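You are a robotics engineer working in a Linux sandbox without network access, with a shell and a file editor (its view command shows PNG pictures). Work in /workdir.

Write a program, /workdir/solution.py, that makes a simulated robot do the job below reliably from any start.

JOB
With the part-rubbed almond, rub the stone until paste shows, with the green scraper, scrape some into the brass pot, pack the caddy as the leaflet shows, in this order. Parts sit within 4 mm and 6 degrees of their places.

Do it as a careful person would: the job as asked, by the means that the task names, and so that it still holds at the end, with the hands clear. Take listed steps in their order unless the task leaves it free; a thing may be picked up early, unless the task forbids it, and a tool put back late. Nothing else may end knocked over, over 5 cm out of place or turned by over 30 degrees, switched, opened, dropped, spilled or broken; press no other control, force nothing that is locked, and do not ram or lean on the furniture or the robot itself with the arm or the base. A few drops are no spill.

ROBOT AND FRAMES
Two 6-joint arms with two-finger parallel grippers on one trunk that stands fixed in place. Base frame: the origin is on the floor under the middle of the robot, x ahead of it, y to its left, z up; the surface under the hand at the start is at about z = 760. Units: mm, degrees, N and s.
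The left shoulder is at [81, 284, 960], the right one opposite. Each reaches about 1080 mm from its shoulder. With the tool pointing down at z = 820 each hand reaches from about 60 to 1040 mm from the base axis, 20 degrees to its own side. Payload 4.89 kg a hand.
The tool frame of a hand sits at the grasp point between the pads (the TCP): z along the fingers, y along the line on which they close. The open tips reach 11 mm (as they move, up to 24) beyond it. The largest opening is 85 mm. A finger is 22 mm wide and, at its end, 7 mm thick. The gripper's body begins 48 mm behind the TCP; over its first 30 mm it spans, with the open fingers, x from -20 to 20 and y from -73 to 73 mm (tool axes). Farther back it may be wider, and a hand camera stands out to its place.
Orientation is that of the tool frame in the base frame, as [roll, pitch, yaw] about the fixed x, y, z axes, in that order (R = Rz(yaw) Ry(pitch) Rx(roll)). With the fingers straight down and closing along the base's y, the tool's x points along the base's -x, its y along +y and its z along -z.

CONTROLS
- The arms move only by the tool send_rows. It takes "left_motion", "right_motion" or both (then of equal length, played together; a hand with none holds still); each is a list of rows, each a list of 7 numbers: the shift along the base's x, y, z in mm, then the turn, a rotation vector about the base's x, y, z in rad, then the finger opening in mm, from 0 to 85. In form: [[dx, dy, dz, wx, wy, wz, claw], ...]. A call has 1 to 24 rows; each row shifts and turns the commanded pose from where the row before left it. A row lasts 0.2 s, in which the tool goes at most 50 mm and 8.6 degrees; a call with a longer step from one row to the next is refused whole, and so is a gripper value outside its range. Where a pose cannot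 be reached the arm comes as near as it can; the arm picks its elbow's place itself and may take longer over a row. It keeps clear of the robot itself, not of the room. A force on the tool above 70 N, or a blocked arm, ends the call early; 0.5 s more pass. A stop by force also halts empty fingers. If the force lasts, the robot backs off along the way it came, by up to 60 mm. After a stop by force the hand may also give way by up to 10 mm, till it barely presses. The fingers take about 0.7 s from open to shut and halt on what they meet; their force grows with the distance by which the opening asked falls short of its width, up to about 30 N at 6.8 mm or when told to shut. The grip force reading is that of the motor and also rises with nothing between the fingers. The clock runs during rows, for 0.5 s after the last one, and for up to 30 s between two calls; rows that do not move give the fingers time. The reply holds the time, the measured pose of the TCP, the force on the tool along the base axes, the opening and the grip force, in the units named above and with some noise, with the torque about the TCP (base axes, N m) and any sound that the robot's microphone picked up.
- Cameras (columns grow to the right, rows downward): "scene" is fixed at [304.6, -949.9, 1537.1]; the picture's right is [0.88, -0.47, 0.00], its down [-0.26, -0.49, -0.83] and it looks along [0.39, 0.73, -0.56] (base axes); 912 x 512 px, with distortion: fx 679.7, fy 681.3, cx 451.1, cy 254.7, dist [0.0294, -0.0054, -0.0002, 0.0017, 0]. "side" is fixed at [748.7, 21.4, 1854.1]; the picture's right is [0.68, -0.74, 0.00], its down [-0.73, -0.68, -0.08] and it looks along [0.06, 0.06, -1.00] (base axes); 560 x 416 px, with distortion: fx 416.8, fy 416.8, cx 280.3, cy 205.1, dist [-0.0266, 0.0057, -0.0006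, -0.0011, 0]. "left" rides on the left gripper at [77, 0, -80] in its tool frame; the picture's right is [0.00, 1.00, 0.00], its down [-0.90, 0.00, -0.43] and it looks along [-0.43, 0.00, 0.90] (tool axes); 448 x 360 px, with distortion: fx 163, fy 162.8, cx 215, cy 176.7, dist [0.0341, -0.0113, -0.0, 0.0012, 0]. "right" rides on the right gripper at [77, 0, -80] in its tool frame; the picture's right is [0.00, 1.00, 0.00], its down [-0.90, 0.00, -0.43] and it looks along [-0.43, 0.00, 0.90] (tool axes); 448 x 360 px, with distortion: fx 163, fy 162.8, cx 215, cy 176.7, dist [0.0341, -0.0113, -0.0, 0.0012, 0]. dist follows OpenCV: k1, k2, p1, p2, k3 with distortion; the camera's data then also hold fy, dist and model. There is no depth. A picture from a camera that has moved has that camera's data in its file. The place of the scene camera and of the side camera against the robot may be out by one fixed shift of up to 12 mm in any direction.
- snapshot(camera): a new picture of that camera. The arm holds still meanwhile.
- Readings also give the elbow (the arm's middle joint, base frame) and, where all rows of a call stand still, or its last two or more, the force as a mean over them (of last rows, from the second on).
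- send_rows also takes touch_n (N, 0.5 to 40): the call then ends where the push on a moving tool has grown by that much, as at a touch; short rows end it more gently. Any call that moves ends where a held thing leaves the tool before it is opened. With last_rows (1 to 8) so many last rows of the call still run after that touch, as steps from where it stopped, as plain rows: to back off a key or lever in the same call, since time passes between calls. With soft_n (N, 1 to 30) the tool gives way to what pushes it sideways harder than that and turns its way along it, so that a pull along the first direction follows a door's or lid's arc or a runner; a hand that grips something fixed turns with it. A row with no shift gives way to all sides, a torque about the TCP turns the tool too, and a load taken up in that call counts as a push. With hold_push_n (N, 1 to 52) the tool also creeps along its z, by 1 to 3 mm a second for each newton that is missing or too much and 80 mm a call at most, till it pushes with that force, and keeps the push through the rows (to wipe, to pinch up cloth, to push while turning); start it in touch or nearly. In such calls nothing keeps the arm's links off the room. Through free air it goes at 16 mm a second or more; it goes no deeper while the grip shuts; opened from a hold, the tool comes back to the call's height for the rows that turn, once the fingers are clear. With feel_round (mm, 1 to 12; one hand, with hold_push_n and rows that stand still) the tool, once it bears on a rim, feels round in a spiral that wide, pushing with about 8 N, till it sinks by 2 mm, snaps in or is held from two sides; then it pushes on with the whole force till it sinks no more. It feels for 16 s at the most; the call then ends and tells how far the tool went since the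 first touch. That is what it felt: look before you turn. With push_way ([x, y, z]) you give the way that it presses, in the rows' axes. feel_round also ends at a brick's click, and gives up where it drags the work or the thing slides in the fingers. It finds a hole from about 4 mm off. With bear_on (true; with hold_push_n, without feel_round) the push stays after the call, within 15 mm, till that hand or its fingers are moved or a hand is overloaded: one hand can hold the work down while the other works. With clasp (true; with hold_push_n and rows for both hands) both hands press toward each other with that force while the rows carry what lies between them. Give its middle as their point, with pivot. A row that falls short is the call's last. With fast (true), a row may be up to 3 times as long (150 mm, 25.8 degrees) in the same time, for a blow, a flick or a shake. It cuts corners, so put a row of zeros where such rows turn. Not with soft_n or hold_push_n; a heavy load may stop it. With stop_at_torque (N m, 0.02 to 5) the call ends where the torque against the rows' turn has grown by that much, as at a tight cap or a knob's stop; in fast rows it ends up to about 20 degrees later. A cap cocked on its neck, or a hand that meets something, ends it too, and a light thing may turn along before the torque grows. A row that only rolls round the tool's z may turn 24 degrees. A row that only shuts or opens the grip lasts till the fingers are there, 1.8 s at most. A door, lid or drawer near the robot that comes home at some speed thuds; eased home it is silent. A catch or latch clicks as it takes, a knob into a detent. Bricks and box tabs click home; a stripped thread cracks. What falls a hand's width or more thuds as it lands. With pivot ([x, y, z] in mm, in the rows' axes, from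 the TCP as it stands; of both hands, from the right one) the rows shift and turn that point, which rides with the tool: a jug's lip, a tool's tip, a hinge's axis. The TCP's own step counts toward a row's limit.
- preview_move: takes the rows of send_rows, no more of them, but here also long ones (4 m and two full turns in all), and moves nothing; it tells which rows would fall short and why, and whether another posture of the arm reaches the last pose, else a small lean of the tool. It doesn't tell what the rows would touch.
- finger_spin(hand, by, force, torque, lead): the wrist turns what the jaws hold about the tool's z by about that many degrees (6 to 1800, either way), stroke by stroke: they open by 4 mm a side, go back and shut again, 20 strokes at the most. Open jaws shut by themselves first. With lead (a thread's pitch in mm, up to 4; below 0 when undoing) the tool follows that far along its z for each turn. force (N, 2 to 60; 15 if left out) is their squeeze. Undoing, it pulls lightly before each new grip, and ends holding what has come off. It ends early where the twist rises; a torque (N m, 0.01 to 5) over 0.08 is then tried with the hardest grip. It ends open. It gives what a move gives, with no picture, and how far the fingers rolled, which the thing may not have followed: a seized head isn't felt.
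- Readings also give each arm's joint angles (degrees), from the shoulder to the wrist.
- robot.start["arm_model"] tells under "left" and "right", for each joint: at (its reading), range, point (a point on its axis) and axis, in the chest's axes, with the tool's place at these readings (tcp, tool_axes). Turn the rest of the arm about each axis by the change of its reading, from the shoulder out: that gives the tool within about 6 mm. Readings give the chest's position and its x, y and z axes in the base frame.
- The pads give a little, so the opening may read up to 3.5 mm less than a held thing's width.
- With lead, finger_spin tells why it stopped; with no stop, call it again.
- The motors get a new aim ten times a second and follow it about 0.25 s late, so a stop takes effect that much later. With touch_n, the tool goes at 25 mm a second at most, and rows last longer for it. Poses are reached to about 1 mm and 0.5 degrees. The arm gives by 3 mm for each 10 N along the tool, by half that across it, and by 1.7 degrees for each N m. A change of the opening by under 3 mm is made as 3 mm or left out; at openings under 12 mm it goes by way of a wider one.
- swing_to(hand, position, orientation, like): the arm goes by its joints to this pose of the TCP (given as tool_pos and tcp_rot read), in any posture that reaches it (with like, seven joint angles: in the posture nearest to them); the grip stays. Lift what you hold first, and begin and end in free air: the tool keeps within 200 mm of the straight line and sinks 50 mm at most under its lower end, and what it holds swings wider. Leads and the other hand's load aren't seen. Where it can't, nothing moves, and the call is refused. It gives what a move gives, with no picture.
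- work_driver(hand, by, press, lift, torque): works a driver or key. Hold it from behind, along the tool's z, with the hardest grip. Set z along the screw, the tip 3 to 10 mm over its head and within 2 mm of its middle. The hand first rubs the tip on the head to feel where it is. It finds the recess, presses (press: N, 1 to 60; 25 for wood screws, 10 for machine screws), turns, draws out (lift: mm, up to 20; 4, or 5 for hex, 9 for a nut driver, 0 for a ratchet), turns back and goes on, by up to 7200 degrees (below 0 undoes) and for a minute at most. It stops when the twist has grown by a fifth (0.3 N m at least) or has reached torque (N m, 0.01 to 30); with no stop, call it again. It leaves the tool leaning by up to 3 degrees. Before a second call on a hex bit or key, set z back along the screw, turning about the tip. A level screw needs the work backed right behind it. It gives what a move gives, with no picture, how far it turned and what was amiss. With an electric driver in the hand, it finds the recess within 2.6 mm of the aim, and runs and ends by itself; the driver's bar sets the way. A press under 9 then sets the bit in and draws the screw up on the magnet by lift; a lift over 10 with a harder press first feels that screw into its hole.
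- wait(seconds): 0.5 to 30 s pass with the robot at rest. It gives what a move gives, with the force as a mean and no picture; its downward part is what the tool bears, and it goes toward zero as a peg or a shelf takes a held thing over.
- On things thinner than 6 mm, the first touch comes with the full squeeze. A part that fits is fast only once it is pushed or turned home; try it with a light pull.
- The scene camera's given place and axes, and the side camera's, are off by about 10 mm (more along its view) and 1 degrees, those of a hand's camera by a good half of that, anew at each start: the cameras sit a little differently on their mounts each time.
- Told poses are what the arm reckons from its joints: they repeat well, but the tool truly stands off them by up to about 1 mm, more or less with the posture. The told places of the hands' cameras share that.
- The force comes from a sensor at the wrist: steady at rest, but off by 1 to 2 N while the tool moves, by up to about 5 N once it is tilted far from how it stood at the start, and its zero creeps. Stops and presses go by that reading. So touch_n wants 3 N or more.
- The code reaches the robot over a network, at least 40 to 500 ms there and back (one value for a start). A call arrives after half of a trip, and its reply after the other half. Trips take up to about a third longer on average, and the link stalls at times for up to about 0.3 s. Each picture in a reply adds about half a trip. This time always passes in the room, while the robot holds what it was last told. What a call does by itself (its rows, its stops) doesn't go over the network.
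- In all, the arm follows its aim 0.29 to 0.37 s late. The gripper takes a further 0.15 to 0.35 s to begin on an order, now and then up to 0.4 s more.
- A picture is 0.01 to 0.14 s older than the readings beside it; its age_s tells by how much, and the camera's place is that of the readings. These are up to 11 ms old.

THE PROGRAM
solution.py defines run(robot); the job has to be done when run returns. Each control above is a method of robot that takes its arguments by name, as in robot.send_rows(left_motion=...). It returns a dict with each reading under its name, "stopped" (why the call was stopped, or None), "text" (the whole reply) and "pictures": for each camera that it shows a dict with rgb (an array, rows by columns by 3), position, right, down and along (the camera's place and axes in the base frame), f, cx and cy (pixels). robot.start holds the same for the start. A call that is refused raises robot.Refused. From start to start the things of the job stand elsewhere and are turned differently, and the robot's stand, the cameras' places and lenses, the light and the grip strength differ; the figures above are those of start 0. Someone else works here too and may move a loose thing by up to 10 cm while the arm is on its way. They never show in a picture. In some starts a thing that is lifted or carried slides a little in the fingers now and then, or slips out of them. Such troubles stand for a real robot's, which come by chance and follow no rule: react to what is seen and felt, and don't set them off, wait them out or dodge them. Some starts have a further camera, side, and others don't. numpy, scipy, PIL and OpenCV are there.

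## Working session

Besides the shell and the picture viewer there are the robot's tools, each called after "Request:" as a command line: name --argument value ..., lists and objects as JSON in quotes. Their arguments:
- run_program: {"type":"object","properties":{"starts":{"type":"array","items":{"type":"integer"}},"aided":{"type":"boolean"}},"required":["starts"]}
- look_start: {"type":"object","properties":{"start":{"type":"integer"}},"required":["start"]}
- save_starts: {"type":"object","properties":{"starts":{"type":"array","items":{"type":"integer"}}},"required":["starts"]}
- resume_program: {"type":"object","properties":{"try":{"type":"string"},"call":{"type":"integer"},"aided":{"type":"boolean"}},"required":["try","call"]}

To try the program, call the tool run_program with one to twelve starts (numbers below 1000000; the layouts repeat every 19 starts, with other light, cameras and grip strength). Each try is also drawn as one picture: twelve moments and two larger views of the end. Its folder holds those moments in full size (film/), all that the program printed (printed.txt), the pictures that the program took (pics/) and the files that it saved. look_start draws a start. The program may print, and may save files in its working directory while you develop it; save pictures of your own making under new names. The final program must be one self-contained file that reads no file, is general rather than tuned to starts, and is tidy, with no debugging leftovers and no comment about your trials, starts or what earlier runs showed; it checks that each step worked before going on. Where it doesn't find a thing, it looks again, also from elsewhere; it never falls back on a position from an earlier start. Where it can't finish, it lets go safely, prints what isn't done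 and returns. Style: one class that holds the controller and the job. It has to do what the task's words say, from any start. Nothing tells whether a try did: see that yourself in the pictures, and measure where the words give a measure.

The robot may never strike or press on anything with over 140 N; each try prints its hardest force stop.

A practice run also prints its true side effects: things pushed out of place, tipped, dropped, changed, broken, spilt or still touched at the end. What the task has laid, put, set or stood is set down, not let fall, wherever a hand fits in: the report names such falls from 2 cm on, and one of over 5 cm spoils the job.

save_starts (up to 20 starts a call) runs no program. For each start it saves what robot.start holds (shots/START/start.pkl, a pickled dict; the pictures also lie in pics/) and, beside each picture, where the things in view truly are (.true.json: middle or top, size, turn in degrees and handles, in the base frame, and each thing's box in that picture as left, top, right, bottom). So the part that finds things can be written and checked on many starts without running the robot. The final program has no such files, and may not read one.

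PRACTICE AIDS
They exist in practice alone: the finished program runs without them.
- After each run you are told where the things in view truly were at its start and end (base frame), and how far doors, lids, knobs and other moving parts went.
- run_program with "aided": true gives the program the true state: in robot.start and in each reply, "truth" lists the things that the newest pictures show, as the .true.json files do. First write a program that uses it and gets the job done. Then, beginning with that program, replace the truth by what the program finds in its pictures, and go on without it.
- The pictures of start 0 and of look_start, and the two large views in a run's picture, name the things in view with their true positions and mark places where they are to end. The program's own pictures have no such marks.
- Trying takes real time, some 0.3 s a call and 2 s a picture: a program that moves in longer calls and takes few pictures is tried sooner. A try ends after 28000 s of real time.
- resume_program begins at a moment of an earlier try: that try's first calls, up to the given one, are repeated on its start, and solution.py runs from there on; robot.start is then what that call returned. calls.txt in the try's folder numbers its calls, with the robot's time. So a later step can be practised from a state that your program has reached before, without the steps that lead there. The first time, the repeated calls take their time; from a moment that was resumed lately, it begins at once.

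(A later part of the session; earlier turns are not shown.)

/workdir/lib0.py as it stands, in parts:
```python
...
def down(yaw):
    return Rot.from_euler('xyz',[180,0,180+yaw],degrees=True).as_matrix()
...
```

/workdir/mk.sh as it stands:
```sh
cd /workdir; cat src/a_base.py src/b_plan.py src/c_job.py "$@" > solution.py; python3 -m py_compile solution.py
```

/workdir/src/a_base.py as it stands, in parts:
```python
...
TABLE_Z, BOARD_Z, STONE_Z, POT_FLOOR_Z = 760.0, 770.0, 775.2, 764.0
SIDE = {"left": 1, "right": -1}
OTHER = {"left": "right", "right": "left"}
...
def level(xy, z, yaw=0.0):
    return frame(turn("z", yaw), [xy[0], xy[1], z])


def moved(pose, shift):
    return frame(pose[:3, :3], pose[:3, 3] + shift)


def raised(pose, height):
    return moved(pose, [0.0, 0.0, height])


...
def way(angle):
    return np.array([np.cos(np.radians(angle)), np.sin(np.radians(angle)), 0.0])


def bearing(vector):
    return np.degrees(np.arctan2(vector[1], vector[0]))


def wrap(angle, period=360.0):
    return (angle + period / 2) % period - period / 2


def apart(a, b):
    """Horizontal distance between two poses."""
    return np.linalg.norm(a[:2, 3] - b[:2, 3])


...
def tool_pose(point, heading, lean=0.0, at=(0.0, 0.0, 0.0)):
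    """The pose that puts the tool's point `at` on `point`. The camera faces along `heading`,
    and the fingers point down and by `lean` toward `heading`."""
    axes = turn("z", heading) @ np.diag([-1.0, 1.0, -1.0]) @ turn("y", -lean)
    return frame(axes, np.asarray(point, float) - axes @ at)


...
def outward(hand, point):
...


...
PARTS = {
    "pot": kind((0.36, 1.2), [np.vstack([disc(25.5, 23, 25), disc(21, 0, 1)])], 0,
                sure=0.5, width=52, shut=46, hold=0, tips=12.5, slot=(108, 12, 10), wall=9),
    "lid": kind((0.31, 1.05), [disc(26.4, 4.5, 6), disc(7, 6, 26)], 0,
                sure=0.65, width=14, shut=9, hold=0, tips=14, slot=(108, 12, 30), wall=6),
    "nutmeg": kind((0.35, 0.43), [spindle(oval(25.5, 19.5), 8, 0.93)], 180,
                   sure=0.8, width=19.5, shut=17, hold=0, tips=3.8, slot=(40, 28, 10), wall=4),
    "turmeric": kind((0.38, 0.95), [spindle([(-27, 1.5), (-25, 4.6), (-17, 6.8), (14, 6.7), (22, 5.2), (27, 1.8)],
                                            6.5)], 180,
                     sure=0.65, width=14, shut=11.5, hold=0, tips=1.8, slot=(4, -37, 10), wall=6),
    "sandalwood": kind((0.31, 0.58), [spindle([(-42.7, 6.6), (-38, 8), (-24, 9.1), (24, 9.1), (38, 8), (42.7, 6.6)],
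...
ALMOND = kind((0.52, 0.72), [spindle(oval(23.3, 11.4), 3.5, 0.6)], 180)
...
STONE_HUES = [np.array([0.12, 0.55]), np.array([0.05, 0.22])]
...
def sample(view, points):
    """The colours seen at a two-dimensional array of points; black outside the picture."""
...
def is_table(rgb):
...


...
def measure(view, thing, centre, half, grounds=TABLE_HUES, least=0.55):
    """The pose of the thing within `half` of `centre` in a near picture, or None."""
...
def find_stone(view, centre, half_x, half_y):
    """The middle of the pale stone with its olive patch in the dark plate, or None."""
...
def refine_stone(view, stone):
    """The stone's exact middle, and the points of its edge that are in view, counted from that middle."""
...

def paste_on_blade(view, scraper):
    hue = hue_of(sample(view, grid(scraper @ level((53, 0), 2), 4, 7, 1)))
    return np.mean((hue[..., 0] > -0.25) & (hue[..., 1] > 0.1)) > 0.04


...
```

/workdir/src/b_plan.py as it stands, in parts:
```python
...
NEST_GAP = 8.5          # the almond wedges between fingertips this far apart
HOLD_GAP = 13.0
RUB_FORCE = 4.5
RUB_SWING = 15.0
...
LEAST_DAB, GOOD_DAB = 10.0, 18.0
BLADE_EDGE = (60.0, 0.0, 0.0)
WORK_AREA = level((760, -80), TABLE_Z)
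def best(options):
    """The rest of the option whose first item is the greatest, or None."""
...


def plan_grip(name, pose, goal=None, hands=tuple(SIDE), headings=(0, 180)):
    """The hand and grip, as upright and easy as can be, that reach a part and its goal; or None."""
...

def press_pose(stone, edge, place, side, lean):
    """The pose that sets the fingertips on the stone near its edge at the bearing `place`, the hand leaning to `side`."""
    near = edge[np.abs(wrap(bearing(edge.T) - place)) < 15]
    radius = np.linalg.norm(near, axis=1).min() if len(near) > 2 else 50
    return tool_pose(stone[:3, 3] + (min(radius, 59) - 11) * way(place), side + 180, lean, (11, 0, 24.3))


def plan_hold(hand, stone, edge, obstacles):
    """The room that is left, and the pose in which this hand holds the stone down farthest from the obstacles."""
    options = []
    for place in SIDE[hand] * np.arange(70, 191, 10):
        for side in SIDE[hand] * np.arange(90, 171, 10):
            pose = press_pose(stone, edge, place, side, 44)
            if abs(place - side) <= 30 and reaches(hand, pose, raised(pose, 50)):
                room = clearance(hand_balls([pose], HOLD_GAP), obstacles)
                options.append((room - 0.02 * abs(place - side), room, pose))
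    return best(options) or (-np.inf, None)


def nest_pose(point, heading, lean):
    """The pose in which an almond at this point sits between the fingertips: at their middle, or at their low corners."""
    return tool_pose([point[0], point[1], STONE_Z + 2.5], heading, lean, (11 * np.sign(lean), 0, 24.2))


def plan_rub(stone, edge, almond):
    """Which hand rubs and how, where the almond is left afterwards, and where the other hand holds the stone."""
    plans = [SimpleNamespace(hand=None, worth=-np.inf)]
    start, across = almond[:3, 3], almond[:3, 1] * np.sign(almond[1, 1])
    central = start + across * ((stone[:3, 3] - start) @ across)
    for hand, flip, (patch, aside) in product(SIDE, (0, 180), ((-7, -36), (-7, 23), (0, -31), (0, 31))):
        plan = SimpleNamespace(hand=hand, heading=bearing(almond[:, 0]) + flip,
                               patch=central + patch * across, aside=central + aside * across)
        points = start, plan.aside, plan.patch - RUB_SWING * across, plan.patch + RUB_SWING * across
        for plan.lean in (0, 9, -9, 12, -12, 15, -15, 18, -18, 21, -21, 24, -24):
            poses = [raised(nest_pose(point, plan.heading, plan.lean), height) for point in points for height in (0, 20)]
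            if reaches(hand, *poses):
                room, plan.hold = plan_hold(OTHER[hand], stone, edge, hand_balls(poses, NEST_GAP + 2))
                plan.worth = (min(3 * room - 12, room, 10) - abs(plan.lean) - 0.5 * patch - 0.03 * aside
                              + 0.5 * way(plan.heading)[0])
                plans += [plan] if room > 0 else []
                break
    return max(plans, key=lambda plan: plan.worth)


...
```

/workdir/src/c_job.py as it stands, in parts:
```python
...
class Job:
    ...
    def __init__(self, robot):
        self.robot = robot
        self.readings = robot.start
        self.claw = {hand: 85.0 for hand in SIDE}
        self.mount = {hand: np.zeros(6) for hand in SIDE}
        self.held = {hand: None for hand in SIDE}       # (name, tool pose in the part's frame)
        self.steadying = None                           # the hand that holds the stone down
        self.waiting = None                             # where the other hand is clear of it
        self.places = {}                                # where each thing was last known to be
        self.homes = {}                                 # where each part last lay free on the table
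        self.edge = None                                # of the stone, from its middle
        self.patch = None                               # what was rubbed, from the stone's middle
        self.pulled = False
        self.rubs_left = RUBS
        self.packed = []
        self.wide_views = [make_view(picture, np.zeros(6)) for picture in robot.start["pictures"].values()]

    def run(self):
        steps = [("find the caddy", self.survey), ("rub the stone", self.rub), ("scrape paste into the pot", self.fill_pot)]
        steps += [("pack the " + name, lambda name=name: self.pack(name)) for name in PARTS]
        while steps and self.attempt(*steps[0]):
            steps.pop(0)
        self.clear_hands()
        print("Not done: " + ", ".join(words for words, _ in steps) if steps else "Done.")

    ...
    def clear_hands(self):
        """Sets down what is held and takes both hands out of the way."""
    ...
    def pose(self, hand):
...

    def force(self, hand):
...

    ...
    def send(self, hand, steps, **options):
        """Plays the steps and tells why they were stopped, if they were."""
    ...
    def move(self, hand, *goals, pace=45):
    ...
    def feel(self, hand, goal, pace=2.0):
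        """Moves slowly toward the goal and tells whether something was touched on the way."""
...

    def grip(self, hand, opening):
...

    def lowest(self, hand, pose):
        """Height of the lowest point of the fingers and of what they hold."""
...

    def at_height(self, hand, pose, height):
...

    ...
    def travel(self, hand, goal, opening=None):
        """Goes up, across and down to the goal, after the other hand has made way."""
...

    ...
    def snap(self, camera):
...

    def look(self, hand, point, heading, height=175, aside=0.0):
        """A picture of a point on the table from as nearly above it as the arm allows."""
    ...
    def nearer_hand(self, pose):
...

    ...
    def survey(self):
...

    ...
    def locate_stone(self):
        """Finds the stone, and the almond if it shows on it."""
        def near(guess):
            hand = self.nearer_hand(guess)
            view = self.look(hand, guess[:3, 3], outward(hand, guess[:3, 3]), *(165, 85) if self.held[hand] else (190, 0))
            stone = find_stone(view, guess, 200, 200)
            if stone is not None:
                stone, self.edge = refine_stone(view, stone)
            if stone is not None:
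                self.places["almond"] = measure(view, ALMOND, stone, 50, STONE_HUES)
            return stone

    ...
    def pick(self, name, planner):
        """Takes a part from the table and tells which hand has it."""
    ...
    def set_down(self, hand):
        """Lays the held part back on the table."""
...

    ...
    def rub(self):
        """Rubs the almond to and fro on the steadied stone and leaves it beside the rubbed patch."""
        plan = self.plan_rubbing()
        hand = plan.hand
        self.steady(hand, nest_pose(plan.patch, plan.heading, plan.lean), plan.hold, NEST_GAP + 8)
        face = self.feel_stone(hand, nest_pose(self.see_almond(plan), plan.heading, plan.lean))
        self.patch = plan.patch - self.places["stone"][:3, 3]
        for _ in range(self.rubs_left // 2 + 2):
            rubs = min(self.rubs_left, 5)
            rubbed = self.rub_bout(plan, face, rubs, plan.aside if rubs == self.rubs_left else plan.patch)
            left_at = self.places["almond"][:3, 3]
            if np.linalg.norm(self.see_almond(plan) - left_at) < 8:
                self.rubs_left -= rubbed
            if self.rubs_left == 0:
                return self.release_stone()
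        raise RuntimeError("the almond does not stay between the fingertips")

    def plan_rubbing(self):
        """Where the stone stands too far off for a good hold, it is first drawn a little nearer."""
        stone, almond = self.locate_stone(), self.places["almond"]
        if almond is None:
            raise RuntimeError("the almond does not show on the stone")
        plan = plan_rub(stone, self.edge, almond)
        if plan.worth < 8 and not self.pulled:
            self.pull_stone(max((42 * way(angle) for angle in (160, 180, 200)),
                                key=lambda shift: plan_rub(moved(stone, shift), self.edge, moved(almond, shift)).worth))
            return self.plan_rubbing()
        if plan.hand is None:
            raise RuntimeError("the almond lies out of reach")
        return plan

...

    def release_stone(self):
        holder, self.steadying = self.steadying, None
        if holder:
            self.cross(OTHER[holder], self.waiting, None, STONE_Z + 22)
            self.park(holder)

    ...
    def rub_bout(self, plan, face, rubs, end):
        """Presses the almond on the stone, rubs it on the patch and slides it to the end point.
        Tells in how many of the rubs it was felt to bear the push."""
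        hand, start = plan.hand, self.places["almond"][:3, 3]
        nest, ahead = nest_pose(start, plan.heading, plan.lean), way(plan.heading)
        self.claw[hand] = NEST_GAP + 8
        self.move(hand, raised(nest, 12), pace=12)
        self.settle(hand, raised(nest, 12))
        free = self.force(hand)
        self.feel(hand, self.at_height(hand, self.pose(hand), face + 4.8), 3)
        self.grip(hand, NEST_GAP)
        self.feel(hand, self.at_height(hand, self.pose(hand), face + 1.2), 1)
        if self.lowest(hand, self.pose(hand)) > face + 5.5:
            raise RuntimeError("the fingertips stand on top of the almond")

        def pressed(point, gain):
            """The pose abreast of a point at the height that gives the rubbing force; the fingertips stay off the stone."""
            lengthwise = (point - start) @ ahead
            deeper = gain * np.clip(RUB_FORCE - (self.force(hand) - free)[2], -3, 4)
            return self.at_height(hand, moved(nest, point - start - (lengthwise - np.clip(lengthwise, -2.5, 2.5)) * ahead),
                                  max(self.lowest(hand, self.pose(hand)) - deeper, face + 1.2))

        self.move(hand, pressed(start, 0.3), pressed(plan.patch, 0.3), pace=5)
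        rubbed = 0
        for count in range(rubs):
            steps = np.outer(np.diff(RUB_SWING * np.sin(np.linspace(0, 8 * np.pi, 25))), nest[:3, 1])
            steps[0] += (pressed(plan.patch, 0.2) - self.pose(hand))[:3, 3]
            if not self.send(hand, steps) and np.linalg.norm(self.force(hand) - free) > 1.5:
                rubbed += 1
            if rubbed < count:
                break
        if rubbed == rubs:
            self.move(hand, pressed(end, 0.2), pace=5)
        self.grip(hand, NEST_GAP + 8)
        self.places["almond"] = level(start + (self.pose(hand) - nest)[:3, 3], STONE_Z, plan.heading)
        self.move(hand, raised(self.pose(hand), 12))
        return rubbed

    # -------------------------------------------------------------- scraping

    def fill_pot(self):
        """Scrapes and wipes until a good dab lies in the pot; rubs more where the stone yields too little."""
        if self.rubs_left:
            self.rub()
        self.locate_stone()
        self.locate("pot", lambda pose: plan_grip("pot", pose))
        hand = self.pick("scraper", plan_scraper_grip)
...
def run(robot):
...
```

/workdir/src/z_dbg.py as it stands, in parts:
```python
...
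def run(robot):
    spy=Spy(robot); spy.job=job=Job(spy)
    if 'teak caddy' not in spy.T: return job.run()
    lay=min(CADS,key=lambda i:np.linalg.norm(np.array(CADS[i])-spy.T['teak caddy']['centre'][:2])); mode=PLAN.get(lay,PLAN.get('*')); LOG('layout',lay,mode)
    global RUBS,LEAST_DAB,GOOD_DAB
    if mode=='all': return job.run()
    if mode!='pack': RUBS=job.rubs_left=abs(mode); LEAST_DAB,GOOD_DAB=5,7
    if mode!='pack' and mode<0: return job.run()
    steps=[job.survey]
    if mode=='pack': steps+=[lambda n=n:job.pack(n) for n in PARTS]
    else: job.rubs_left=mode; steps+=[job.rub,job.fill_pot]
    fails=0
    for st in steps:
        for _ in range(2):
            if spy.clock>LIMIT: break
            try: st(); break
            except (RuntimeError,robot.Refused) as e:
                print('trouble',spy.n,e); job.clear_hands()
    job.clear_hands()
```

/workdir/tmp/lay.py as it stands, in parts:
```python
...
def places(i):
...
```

```bash
cd /workdir && python3 - <<'E'
s=open('src/a_base.py').read()
s=s.replace('def paste_on_blade(','''def free_shifts(view, stone):
    """Shifts toward the robot by which the stone's plate can slide over bare table."""
    shifts = []
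    for angle in (150, 165, 180, 195, 210):
        front = raised(stone, TABLE_Z - STONE_Z)[:3, 3] + [96 * way(angle + side) for side in range(-66, 67, 2)]
        runs = np.outer(np.arange(32, 89, 4), way(angle))
        bare = is_table(sample(view, front + runs[:, None])).mean(axis=1) > 0.96
        shifts += list(runs[np.logical_and.accumulate(bare)][::-4])
    return shifts


def paste_on_blade(''')
s=s.replace('shut=17,','shut=15,').replace('shut=11.5,','shut=10.5,')
open('src/a_base.py','w').write(s)

s=open('src/b_plan.py').read()
s=s.replace('(11 * np.sign(lean), 0, 24.2)','(np.clip(2 * lean, -12, 12), 0, 24.2)')
s=s.replace('for plan.lean in (0, 9, -9, 12, -12, 15, -15, 18, -18, 21, -21, 24, -24):','for plan.lean in sorted(range(-24, 25, 3), key=abs):')
s=s.replace('- abs(plan.lean) - 0.5 * patch','- 2 * abs(plan.lean) - 0.5 * patch').replace('plans += [plan] if room > 0 else []','plans += [plan] if room > -2 else []')
open('src/b_plan.py','w').write(s)

s=open('src/c_job.py').read()
s=s.replace('''        self.pulled = False
''','''        self.slides = []                                # the stone's place before each slide
        self.view = None                                # the picture in which a thing was last located
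''')
s=s.replace('''            view = self.look(hand, guess[:3, 3], outward(hand, guess[:3, 3]), *(165, 85) if self.held[hand] else (190, 0))
            stone = find_stone(view, guess, 200, 200)
            if stone is not None:
                stone, self.edge = refine_stone(view, stone)
            if stone is not None:
                self.places["almond"] = measure(view, ALMOND, stone, 50, STONE_HUES)''','''            height, aside = (165, 85) if self.held[hand] else (190, 0)
            self.view = self.look(hand, guess[:3, 3], outward(hand, guess[:3, 3]), height, aside)
            stone = find_stone(self.view, guess, 200, 200)
            if stone is not None:
                stone, self.edge = refine_stone(self.view, stone)
            if stone is not None:
                self.places["almond"] = measure(self.view, ALMOND, stone, 50, STONE_HUES)''')
old=s[s.index('        if plan.worth < 8 and not self.pulled:'):s.index('    def release_stone(')]
new='''        if plan.worth < 8 and len(self.slides) < 2:
            worths = [(plan_rub(moved(stone, shift), self.edge, moved(almond, shift)).worth
                       - 0.05 * np.linalg.norm(shift), shift) for shift in free_shifts(self.view, stone)]
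            shift, = best([(plan.worth, None)] + worths)
            if shift is not None:
                self.slide_stone(shift)
                return self.plan_rubbing()
        if plan.hand is None:
            raise RuntimeError("the almond lies out of reach")
        return plan

    def slide_stone(self, shift):
        """Slides the stone in its plate under the fingertips, which stay clear of the almond."""
        stone, almond, hand = self.places["stone"], self.places["almond"], self.nearer_hand(self.places["stone"])
        near_side = 180 + wrap(bearing(shift), 180)
        spots = [stone[:3, 3] + radius * way(near_side) for radius in (38, 0, -20)]
        spot = max(spots, key=lambda spot: 0 if almond is None else min(np.linalg.norm(spot - almond[:3, 3]), 33))
        self.slides.append(stone)
        self.press_stone(hand, tool_pose(spot, outward(hand, spot), 30, FINGERTIP), [shift / 18] * 18)
        self.places["stone"] = moved(stone, shift)

    def return_stone(self):
        for _ in range(3):
            if not self.slides or apart(self.locate_stone(), self.slides[0]) < 25:
                return
            self.slide_stone((self.slides[0] - self.places["stone"])[:3, 3])
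        raise RuntimeError("the stone does not go along with the fingertips")

    def press_stone(self, hand, pose, steps=()):
        """Presses the fingertips on the stone and plays the steps; without steps the push stays."""
        self.travel(hand, raised(pose, 12), HOLD_GAP)
        zero = np.clip(self.force(hand)[2], -4, 4)
        if not self.feel(hand, raised(pose, -6), 3) or abs(self.pose(hand)[2, 3] - pose[2, 3]) > 4:
            raise RuntimeError("the fingertips did not come down on the stone")
        self.send(hand, [np.zeros(3)] * 6 + list(steps), hold_push_n=float(11 + zero), push_way=[0, 0, -1],
                  bear_on=not steps)

    def steady(self, hand, work, hold, opening=None):
        """The hand waits beside its work while the other one comes to hold the stone down."""
        self.waiting = moved(work, [-50, 80 * SIDE[hand], 35])
        self.travel(hand, self.waiting, opening)
        self.steadying = OTHER[hand]
        self.press_stone(self.steadying, hold)

'''
s=s.replace(old,new)
s=s.replace('''        for _ in range(self.rubs_left // 2 + 2):
            rubs = min(self.rubs_left, 5)''','''        for _ in range(self.rubs_left + 2):
            rubs = min(self.rubs_left, max(5 - abs(plan.lean) // 3, 1))''')
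old=s[s.index('        def pressed(point, gain):'):s.index('    # -------------------------------------------------------------- scraping')]
new='''        def pressed(point, gain):
            """The pose abreast of a point at the height that gives the rubbing force; the fingertips stay off the stone."""
            deeper = gain * np.clip(RUB_FORCE - (self.force(hand) - free)[2], -3, 4)
            return self.at_height(hand, moved(nest, across * ((point - start) @ across)),
                                  max(self.lowest(hand, self.pose(hand)) - deeper, face + 1.2))

        self.move(hand, pressed(start, 0.3), pressed(plan.patch, 0.3), pace=5)
        rubbed, creep = 0, 0.25 * plan.lean * ahead     # under leaning fingers the almond creeps on in each rub
        for count in range(rubs):
            along = np.clip((plan.patch - start) @ ahead, -2, 2) * ahead
            steps = np.outer(np.diff(RUB_SWING * np.sin(np.linspace(0, 8 * np.pi, 25))), across) + (along - creep) / 24
            steps[0] += (pressed(plan.patch, 0.2) - self.pose(hand))[:3, 3]
            nest, start = moved(nest, along - creep), start + along
            if not self.send(hand, steps) and np.linalg.norm(self.force(hand) - free) > 1.5:
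                rubbed += 1
            if rubbed < count:
                break
        left_at = start + across * (((end if rubbed == rubs else plan.patch) - start) @ across)
        self.move(hand, pressed(left_at, 0.2), pace=5)
        self.places["almond"] = level(left_at, STONE_Z, plan.heading)
        self.grip(hand, NEST_GAP + 8)
        self.move(hand, raised(self.pose(hand), 12))
        return rubbed

'''
s=s.replace(old,new)
s=s.replace("        nest, ahead = nest_pose(start, plan.heading, plan.lean), way(plan.heading)\n","        nest, ahead, across = nest_pose(start, plan.heading, plan.lean), way(plan.heading), way(plan.heading + 90)\n")
s=s.replace('''("scrape paste into the pot", self.fill_pot)]''','''
                 ("scrape paste into the pot", self.fill_pot), ("put the stone back", self.return_stone)]''').replace('self.rub), \n','self.rub),\n')
open('src/c_job.py','w').write(s)
s=open('src/b_plan.py').read()
s=s.replace("side + 180, lean, (11, 0, 24.3))","side + 180, 44, FINGERTIP)").replace("place, side, lean):","place, side):").replace("place, side, 44)","place, side)").replace("BLADE_EDGE = (60","FINGERTIP = (11.0, 0.0, 24.3)\nBLADE_EDGE = (60",1)
open('src/b_plan.py','w').write(s)
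s=open('src/z_dbg.py').read().replace('pull_stone','slide_stone').replace("steps+=[job.rub,job.fill_pot]","steps+=[job.rub,job.fill_pot,job.return_stone]")
s=s.replace("    if mode=='all': return job.run()\n","    if mode=='all': return job.run()\n    if callable(mode): job.survey(); return mode(job,spy)\n")
open('src/z_dbg.py','w').write(s)
E
cat > src/z_plan.py <<'E'
def nut(job,spy):
    for shut in (17,15,15,13.5,15,17,13.5):
        PARTS['nutmeg'].shut=shut
        try:
            h=job.pick('nutmeg',lambda p:plan_grip('nutmeg',p))
            o=f'NUT shut {shut} gap {job.readings[h+"_finger_gap"]} F {job.readings[h+"_gripper_force"]}'
            def yaw(): job.snap(h); return wrap(spy.T['nutmeg']['yaw']-bearing(job.pose(h)[:,0]),180)
            o+=' before %.0f'%wrap(spy.T['nutmeg']['yaw']-bearing(job.pose(h)[:,0]),180)+' gripped %.0f'%yaw()
            job.move(h,raised(job.pose(h),30)); o+=' lifted %.0f'%yaw(); job.set_down(h); o+=' down %.0f tilt %s'%(yaw(),spy.T['nutmeg']['tilt']); print(o)
        except RuntimeError as e: print(e); job.clear_hands()
PLAN={'*':12,2:nut,12:nut,13:nut}; LIMIT=420
E
sh mk.sh src/z_dbg.py src/z_plan.py
```

```text
(no output)
```

Request:
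run_program --starts '[0,1,2,9,12,13,14,16]' --aided true

```text
start 0: the program ran to its end; ended at 436 s after 171 calls; force stops 0; side effects: none; picture: runs/043_start0/film.png
truly, at the start (base frame, mm): part-rubbed almond middle [961.0, 70.0, 779.0], turned 171.0 degrees; rubbing stone middle [958.0, 85.0, 769.0], turned -67.0 degrees; green scraper middle [708.0, 241.0, 767.0], turned 0.0 degrees; brass pot middle [893.0, -111.0, 773.0], turned -72.0 degrees; teak caddy middle [707.0, 11.0, 769.0], turned -106.0 degrees; face-pack spatula middle [695.0, -299.0, 764.0], turned 83.0 degrees; sandalwood stick middle [670.0, 304.0, 768.0], turned 15.0 degrees; turmeric root middle [709.0, 370.0, 767.0], turned 26.0 degrees; nutmeg middle [697.0, 415.0, 769.0], turned -7.0 degrees; pot lid middle [798.0, -243.0, 773.0], turned -61.0 degrees; small steel bowl middle [905.0, -219.0, 775.0], turned -87.0 degrees; almond middle [832.0, 394.0, 764.0], turned 33.0 degrees; almond middle [833.0, 247.0, 764.0], turned -47.0 degrees; left table drawer middle [711.0, 343.0, 645.0], slid to 0.0 (shut 0.0, open 300.0)
truly, at the end (base frame, mm): part-rubbed almond middle [966.0, 113.0, 779.0], turned 171.0 degrees; rubbing stone middle [958.0, 83.0, 769.0], turned -69.0 degrees; green scraper middle [707.0, 241.0, 767.0], turned 0.0 degrees; brass pot middle [893.0, -111.0, 773.0], turned -72.0 degrees; teak caddy middle [707.0, 11.0, 769.0], turned -106.0 degrees; face-pack spatula middle [695.0, -299.0, 764.0], turned 83.0 degrees; sandalwood stick middle [670.0, 304.0, 768.0], turned 15.0 degrees; turmeric root middle [709.0, 370.0, 767.0], turned 26.0 degrees; nutmeg middle [697.0, 415.0, 769.0], turned -7.0 degrees; pot lid middle [798.0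, -243.0, 773.0], turned -61.0 degrees
truly, parts that move: left table drawer slides from 0 (shut) to 300 (open) mm: 0 at the start, 0 to 0 on the way, 0 at the end; right table drawer slides from 0 (shut) to 300 (open) mm: 0 at the start, 0 to 0 on the way, 0 at the end

start 1: the program ran to its end; ended at 338 s after 166 calls; force stops 0; side effects: none; picture: runs/043_start1/film.png
truly, at the start (base frame, mm): part-rubbed almond middle [973.0, 1.0, 779.0], turned 157.0 degrees; rubbing stone middle [974.0, 16.0, 769.0], turned -81.0 degrees; green scraper middle [736.0, 148.0, 767.0], turned -174.0 degrees; brass pot middle [899.0, -197.0, 773.0], turned -91.0 degrees; teak caddy middle [758.0, -52.0, 769.0], turned -90.0 degrees; face-pack spatula middle [769.0, -372.0, 764.0], turned 163.0 degrees; sandalwood stick middle [716.0, 233.0, 768.0], turned -10.0 degrees; turmeric root middle [742.0, 297.0, 767.0], turned 19.0 degrees; nutmeg middle [722.0, 349.0, 769.0], turned 7.0 degrees; pot lid middle [848.0, -283.0, 773.0], turned -81.0 degrees; almond middle [856.0, 332.0, 764.0], turned 36.0 degrees; almond middle [895.0, 253.0, 768.0], turned 111.0 degrees; almond middle [867.0, 185.0, 764.0], turned -44.0 degrees; almond middle [911.0, 267.0, 768.0], turned 86.0 degrees; wide steel bowl middle [910.0, 251.0, 776.0], turned -84.0 degrees; almond middle [912.0, 237.0, 768.0], turned -64.0 degrees
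truly, at the end (base frame, mm): part-rubbed almond middle [1007.0, -3.0, 779.0], turned 127.0 degrees; rubbing stone middle [969.0, 14.0, 769.0], turned -84.0 degrees; green scraper middle [736.0, 148.0, 767.0], turned -174.0 degrees; brass pot middle [899.0, -197.0, 773.0], turned -91.0 degrees; teak caddy middle [758.0, -52.0, 769.0], turned -90.0 degrees; face-pack spatula middle [769.0, -372.0, 764.0], turned 163.0 degrees; sandalwood stick middle [716.0, 233.0, 768.0], turned -10.0 degrees; turmeric root middle [742.0, 297.0, 767.0], turned 19.0 degrees; nutmeg middle [722.0, 349.0, 769.0], turned 7.0 degrees; pot lid middle [848.0, -283.0, 773.0], turned -81.0 degrees
trouble 97 the almond does not lie as it was left
trouble 146 the almond does not lie as it was left
trouble 153 the almond lies out of reach
trouble 156 the almond lies out of reach

start 2: the program ran to its end; ended at 235 s after 138 calls; force stops 0; side effects: none; picture: runs/043_start2/film.png
truly, at the start (base frame, mm): part-rubbed almond middle [874.0, -19.0, 779.0], turned -175.0 degrees; rubbing stone middle [868.0, -6.0, 769.0], turned -53.0 degrees; green scraper middle [632.0, 135.0, 767.0], turned -14.0 degrees; brass pot middle [783.0, -191.0, 773.0], turned -80.0 degrees; teak caddy middle [608.0, -102.0, 769.0], turned 71.0 degrees; face-pack spatula middle [721.0, -397.0, 764.0], turned -4.0 degrees; sandalwood stick middle [646.0, 201.0, 768.0], turned 11.0 degrees; turmeric root middle [590.0, 239.0, 767.0], turned 23.0 degrees; nutmeg middle [620.0, 295.0, 769.0], turned -27.0 degrees; pot lid middle [687.0, -313.0, 773.0], turned -86.0 degrees; almond middle [732.0, 291.0, 764.0], turned 37.0 degrees; almond middle [771.0, 212.0, 768.0], turned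 112.0 degrees; wide steel bowl middle [787.0, 210.0, 776.0], turned -83.0 degrees; almond middle [788.0, 226.0, 768.0], turned 87.0 degrees; almond middle [744.0, 143.0, 764.0], turned -43.0 degrees; almond middle [789.0, 196.0, 768.0], turned -63.0 degrees
truly, at the end (base frame, mm): part-rubbed almond middle [874.0, -19.0, 779.0], turned -175.0 degrees; rubbing stone middle [868.0, -6.0, 769.0], turned -53.0 degrees; green scraper middle [632.0, 135.0, 767.0], turned -14.0 degrees; brass pot middle [783.0, -191.0, 773.0], turned -80.0 degrees; teak caddy middle [608.0, -102.0, 769.0], turned 71.0 degrees; face-pack spatula middle [721.0, -397.0, 764.0], turned -4.0 degrees; sandalwood stick middle [646.0, 201.0, 768.0], turned 11.0 degrees; turmeric root middle [590.0, 239.0, 767.0], turned 23.0 degrees; nutmeg middle [619.0, 296.0, 769.0], turned -25.0 degrees; pot lid middle [687.0, -313.0, 773.0], turned -86.0 degrees; almond middle [732.0, 291.0, 764.0], turned 37.0 degrees; almond middle [771.0, 212.0, 768.0], turned 112.0 degrees; left table drawer middle [616.0, 230.0, 645.0], slid to 0.0 (shut 0.0, open 300.0); almond middle [788.0, 226.0, 768.0], turned 87.0 degrees; wide steel bowl middle [787.0, 210.0, 776.0], turned -83.0 degrees; almond middle [789.0, 196.0, 768.0], turned -63.0 degrees
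truly, parts that move: left table drawer slides from 0 (shut) to 300 (open) mm: 0 at the start, 0 to 0 on the way, 0 at the end
NUT shut 17 gap 19.5 F 5.6 before -0 gripped -0 lifted -0 down -1 tilt 0
NUT shut 15 gap 19.1 F 12.3 before 1 gripped 1 lifted 1 down 0 tilt 0
NUT shut 15 gap 19.1 F 12.5 before 0 gripped 0 lifted 0 down 0 tilt 0
NUT shut 13.5 gap 18.7 F 19.4 before -0 gripped -0 lifted -0 down 0 tilt 0
NUT shut 15 gap 18.7 F 12.6 before 0 gripped 0 lifted 0 down 0 tilt 0
NUT shut 17 gap 19.1 F 6.2 before 0 gripped 0 lifted 0 down 0 tilt 0
NUT shut 13.5 gap 18.3 F 20.2 before 0 gripped 0 lifted 0 down 1 tilt 0

start 9: the program ran to its end; ended at 387 s after 160 calls; force stops 0; side effects: none; picture: runs/043_start9/film.png
truly, at the start (base frame, mm): part-rubbed almond middle [919.0, -46.0, 779.0], turned 133.0 degrees; rubbing stone middle [925.0, -33.0, 769.0], turned -105.0 degrees; green scraper middle [709.0, 105.0, 767.0], turned 167.0 degrees; brass pot middle [870.0, -246.0, 773.0], turned -111.0 degrees; teak caddy middle [686.0, -113.0, 769.0], turned -89.0 degrees; face-pack spatula middle [744.0, -419.0, 764.0], turned -29.0 degrees; sandalwood stick middle [700.0, 181.0, 768.0], turned 14.0 degrees; turmeric root middle [737.0, 249.0, 767.0], turned -12.0 degrees; nutmeg middle [734.0, 316.0, 769.0], turned -8.0 degrees; pot lid middle [731.0, -322.0, 773.0], turned -83.0 degrees; almond middle [833.0, 280.0, 764.0], turned 31.0 degrees; almond middle [864.0, 197.0, 768.0], turned 106.0 degrees; almond middle [830.0, 132.0, 764.0], turned -49.0 degrees; wide steel bowl middle [879.0, 194.0, 776.0], turned -89.0 degrees; almond middle [882.0, 210.0, 768.0], turned 81.0 degrees; almond middle [880.0, 180.0, 768.0], turned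 -69.0 degrees
truly, at the end (base frame, mm): part-rubbed almond middle [904.0, -62.0, 779.0], turned 137.0 degrees; rubbing stone middle [924.0, -33.0, 769.0], turned -105.0 degrees; green scraper middle [709.0, 106.0, 767.0], turned 166.0 degrees; brass pot middle [870.0, -246.0, 773.0], turned -111.0 degrees; teak caddy middle [686.0, -113.0, 769.0], turned -89.0 degrees; face-pack spatula middle [744.0, -419.0, 764.0], turned -29.0 degrees; sandalwood stick middle [700.0, 181.0, 768.0], turned 14.0 degrees; turmeric root middle [737.0, 249.0, 767.0], turned -12.0 degrees; nutmeg middle [734.0, 316.0, 769.0], turned -8.0 degrees; pot lid middle [731.0, -322.0, 773.0], turned -83.0 degrees
truly, parts that move: right table drawer slides from 0 (shut) to 300 (open) mm: 0 at the start, 0 to 0 on the way, 0 at the end; left table drawer slides from 0 (shut) to 300 (open) mm: 0 at the start, 0 to 0 on the way, 0 at the end

start 12: the program ran to its end; ended at 283 s after 160 calls; force stops 0; side effects: nutmeg broken; picture: runs/043_start12/film.png
truly, at the start (base frame, mm): part-rubbed almond middle [806.0, -218.0, 779.0], turned 145.0 degrees; rubbing stone middle [809.0, -204.0, 769.0], turned -93.0 degrees; green scraper middle [518.0, 16.0, 767.0], turned 95.0 degrees; brass pot middle [716.0, -367.0, 773.0], turned -85.0 degrees; teak caddy middle [561.0, -224.0, 769.0], turned -99.0 degrees; face-pack spatula middle [527.0, -519.0, 764.0], turned 95.0 degrees; sandalwood stick middle [608.0, 44.0, 768.0], turned 6.0 degrees; turmeric root middle [605.0, 128.0, 767.0], turned -15.0 degrees; nutmeg middle [582.0, 177.0, 769.0], turned 13.0 degrees; pot lid middle [620.0, -447.0, 773.0], turned -91.0 degrees; almond middle [700.0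, 4.0, 764.0], turned -52.0 degrees; almond middle [737.0, 67.0, 768.0], turned 103.0 degrees; almond middle [711.0, 151.0, 764.0], turned 28.0 degrees; small steel bowl middle [735.0, -466.0, 775.0], turned -92.0 degrees; wide steel bowl middle [753.0, 63.0, 776.0], turned -92.0 degrees; almond middle [752.0, 49.0, 768.0], turned -72.0 degrees
truly, at the end (base frame, mm): part-rubbed almond middle [806.0, -218.0, 779.0], turned 145.0 degrees; rubbing stone middle [809.0, -204.0, 769.0], turned -93.0 degrees; green scraper middle [518.0, 16.0, 767.0], turned 95.0 degrees; brass pot middle [716.0, -367.0, 773.0], turned -85.0 degrees; teak caddy middle [561.0, -224.0, 769.0], turned -99.0 degrees; face-pack spatula middle [527.0, -519.0, 764.0], turned 95.0 degrees; sandalwood stick middle [608.0, 44.0, 768.0], turned 6.0 degrees; turmeric root middle [605.0, 128.0, 767.0], turned -15.0 degrees; nutmeg middle [580.0, 178.0, 769.0], turned 14.0 degrees; pot lid middle [620.0, -447.0, 773.0], turned -91.0 degrees; small steel bowl middle [735.0, -466.0, 775.0], turned -92.0 degrees; teaspoon middle [741.0, -597.0, 767.0], turned -6.0 degrees; lid middle [784.0, -683.0, 800.0], turned -92.0 degrees; little glass jar middle [784.0, -683.0, 781.0], turned -92.0 degrees; sponge middle [738.0, -842.0, 776.0]; hand mirror middle [758.0, 388.0, 766.0], turned -84.0 degrees
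truly, parts that move: kitchen scale tare button slides from 0 (shut) to 2 (open) mm: -0 at the start, -0 to -0 on the way, -0 at the end
NUT shut 17 gap 19.2 F 9.5 before 2 gripped 2 lifted 2 down 2 tilt 0
NUT shut 15 gap 19.2 F 16.3 before 1 gripped 1 lifted 1 down 1 tilt 0
NUT shut 15 gap 18.8 F 17.8 before 1 gripped 1 lifted 1 down 1 tilt 0
NUT shut 13.5 gap 18.0 F 21.7 before 0 gripped 0 lifted 0 down 0 tilt 0
NUT shut 15 gap 18.0 F 11.9 before -0 gripped -0 lifted -0 down -0 tilt 0
the nutmeg slipped out of the fingers
the nutmeg is not to be seen

start 13: the program ran to its end; ended at 199 s after 134 calls; force stops 0; side effects: none; picture: runs/043_start13/film.png
truly, at the start (base frame, mm): part-rubbed almond middle [886.0, -120.0, 779.0], turned 136.0 degrees; rubbing stone middle [892.0, -106.0, 769.0], turned -102.0 degrees; green scraper middle [664.0, 46.0, 767.0], turned 155.0 degrees; brass pot middle [835.0, -297.0, 773.0], turned -98.0 degrees; teak caddy middle [643.0, -166.0, 769.0], turned -113.0 degrees; face-pack spatula middle [704.0, -491.0, 764.0], turned 0.0 degrees; sandalwood stick middle [676.0, 114.0, 768.0], turned 177.0 degrees; turmeric root middle [706.0, 183.0, 767.0], turned 5.0 degrees; nutmeg middle [699.0, 224.0, 769.0], turned -16.0 degrees; pot lid middle [699.0, -404.0, 773.0], turned -99.0 degrees; almond middle [790.0, 202.0, 764.0], turned 30.0 degrees; small steel bowl middle [837.0, -414.0, 775.0], turned -90.0 degrees; almond middle [820.0, 120.0, 768.0], turned 105.0 degrees; almond middle [838.0, 132.0, 768.0], turned 80.0 degrees; wide steel bowl middle [835.0, 116.0, 776.0], turned -90.0 degrees; almond middle [835.0, 102.0, 768.0], turned -70.0 degrees
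truly, at the end (base frame, mm): part-rubbed almond middle [886.0, -120.0, 779.0], turned 136.0 degrees; rubbing stone middle [892.0, -106.0, 769.0], turned -102.0 degrees; green scraper middle [664.0, 46.0, 767.0], turned 155.0 degrees; brass pot middle [835.0, -297.0, 773.0], turned -98.0 degrees; teak caddy middle [643.0, -166.0, 769.0], turned -113.0 degrees; face-pack spatula middle [704.0, -491.0, 764.0], turned 0.0 degrees; sandalwood stick middle [676.0, 114.0, 768.0], turned 177.0 degrees; turmeric root middle [706.0, 183.0, 767.0], turned 5.0 degrees; nutmeg middle [700.0, 221.0, 769.0], turned -16.0 degrees; pot lid middle [699.0, -404.0, 773.0], turned -99.0 degrees; almond middle [790.0, 202.0, 764.0], turned 30.0 degrees; almond middle [820.0, 120.0, 768.0], turned 105.0 degrees; almond middle [838.0, 132.0, 768.0], turned 80.0 degrees; wide steel bowl middle [835.0, 116.0, 776.0], turned -90.0 degrees; almond middle [835.0, 102.0, 768.0], turned -70.0 degrees; almond middle [785.0, 55.0, 764.0], turned -50.0 degrees
NUT shut 17 gap 19.6 F 5.3 before -1 gripped -1 lifted -1 down -1 tilt 0
NUT shut 15 gap 19.2 F 10.4 before -1 gripped -1 lifted -1 down -0 tilt 0
NUT shut 15 gap 19.2 F 8.8 before -1 gripped -1 lifted -1 down -2 tilt 0
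NUT shut 13.5 gap 19.2 F 13.7 before -1 gripped -1 lifted -1 down -1 tilt 0
NUT shut 15 gap 19.2 F 8.6 before -2 gripped -2 lifted -2 down -2 tilt 0
NUT shut 17 gap 19.6 F 4.4 before -1 gripped -1 lifted -1 down -1 tilt 0
NUT shut 13.5 gap 19.2 F 12.4 before -1 gripped -1 lifted -1 down -1 tilt 0

start 14: the program ran to its end; ended at 407 s after 163 calls; force stops 0; side effects: none; picture: runs/043_start14/film.png
truly, at the start (base frame, mm): part-rubbed almond middle [924.0, -33.0, 779.0], turned 116.0 degrees; rubbing stone middle [934.0, -22.0, 769.0], turned -122.0 degrees; green scraper middle [645.0, 119.0, 767.0], turned 168.0 degrees; brass pot middle [808.0, -229.0, 773.0], turned -96.0 degrees; teak caddy middle [675.0, -73.0, 769.0], turned -89.0 degrees; face-pack spatula middle [703.0, -404.0, 764.0], turned 4.0 degrees; sandalwood stick middle [652.0, 184.0, 768.0], turned 178.0 degrees; turmeric root middle [688.0, 270.0, 767.0], turned 11.0 degrees; nutmeg middle [720.0, 310.0, 769.0], turned 12.0 degrees; pot lid middle [703.0, -315.0, 773.0], turned -95.0 degrees; almond middle [811.0, 292.0, 764.0], turned 32.0 degrees; almond middle [843.0, 210.0, 768.0], turned 107.0 degrees; almond middle [810.0, 145.0, 764.0], turned -48.0 degrees; wide steel bowl middle [858.0, 207.0, 776.0], turned -88.0 degrees; almond middle [861.0, 223.0, 768.0], turned 82.0 degrees; almond middle [859.0, 193.0, 768.0], turned -68.0 degrees
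truly, at the end (base frame, mm): part-rubbed almond middle [901.0, -38.0, 779.0], turned 122.0 degrees; rubbing stone middle [933.0, -23.0, 769.0], turned -127.0 degrees; green scraper middle [642.0, 119.0, 767.0], turned 168.0 degrees; brass pot middle [808.0, -230.0, 773.0], turned -96.0 degrees; teak caddy middle [675.0, -73.0, 769.0], turned -89.0 degrees; face-pack spatula middle [703.0, -404.0, 764.0], turned 4.0 degrees; sandalwood stick middle [652.0, 184.0, 768.0], turned 178.0 degrees; turmeric root middle [688.0, 270.0, 767.0], turned 11.0 degrees; nutmeg middle [720.0, 310.0, 769.0], turned 12.0 degrees; pot lid middle [703.0, -315.0, 773.0], turned -95.0 degrees

start 16: the program ran to its end; ended at 463 s after 211 calls; force stops 0; side effects: none; picture: runs/043_start16/film.png
truly, at the start (base frame, mm): part-rubbed almond middle [932.0, -37.0, 779.0], turned 136.0 degrees; rubbing stone middle [937.0, -23.0, 769.0], turned -102.0 degrees; green scraper middle [684.0, 168.0, 767.0], turned 6.0 degrees; brass pot middle [832.0, -174.0, 773.0], turned -98.0 degrees; teak caddy middle [709.0, -25.0, 769.0], turned -87.0 degrees; face-pack spatula middle [728.0, -348.0, 764.0], turned 178.0 degrees; sandalwood stick middle [717.0, 234.0, 768.0], turned 22.0 degrees; turmeric root middle [744.0, 306.0, 767.0], turned 9.0 degrees; nutmeg middle [682.0, 335.0, 769.0], turned 18.0 degrees; pot lid middle [733.0, -227.0, 773.0], turned -93.0 degrees; almond middle [822.0, 331.0, 764.0], turned 30.0 degrees; almond middle [852.0, 248.0, 768.0], turned 105.0 degrees; wide steel bowl middle [867.0, 245.0, 776.0], turned -90.0 degrees; almond middle [870.0, 261.0, 768.0], turned 80.0 degrees; almond middle [818.0, 183.0, 764.0], turned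 -50.0 degrees; almond middle [868.0, 231.0, 768.0], turned -70.0 degrees
truly, at the end (base frame, mm): part-rubbed almond middle [874.0, -76.0, 779.0], turned 138.0 degrees; rubbing stone middle [896.0, -50.0, 769.0], turned -104.0 degrees; green scraper middle [683.0, 169.0, 767.0], turned 6.0 degrees; brass pot middle [916.0, -169.0, 773.0], turned -102.0 degrees; teak caddy middle [709.0, -25.0, 769.0], turned -87.0 degrees; face-pack spatula middle [728.0, -348.0, 764.0], turned 178.0 degrees; sandalwood stick middle [717.0, 234.0, 768.0], turned 22.0 degrees; turmeric root middle [744.0, 306.0, 767.0], turned 9.0 degrees; nutmeg middle [682.0, 335.0, 769.0], turned 18.0 degrees; pot lid middle [733.0, -227.0, 773.0], turned -93.0 degrees
truly, parts that move: right table drawer slides from 0 (shut) to 300 (open) mm: 0 at the start, 0 to 0 on the way, 0 at the end; left table drawer slides from 0 (shut) to 300 (open) mm: 0 at the start, 0 to 0 on the way, 0 at the end
```

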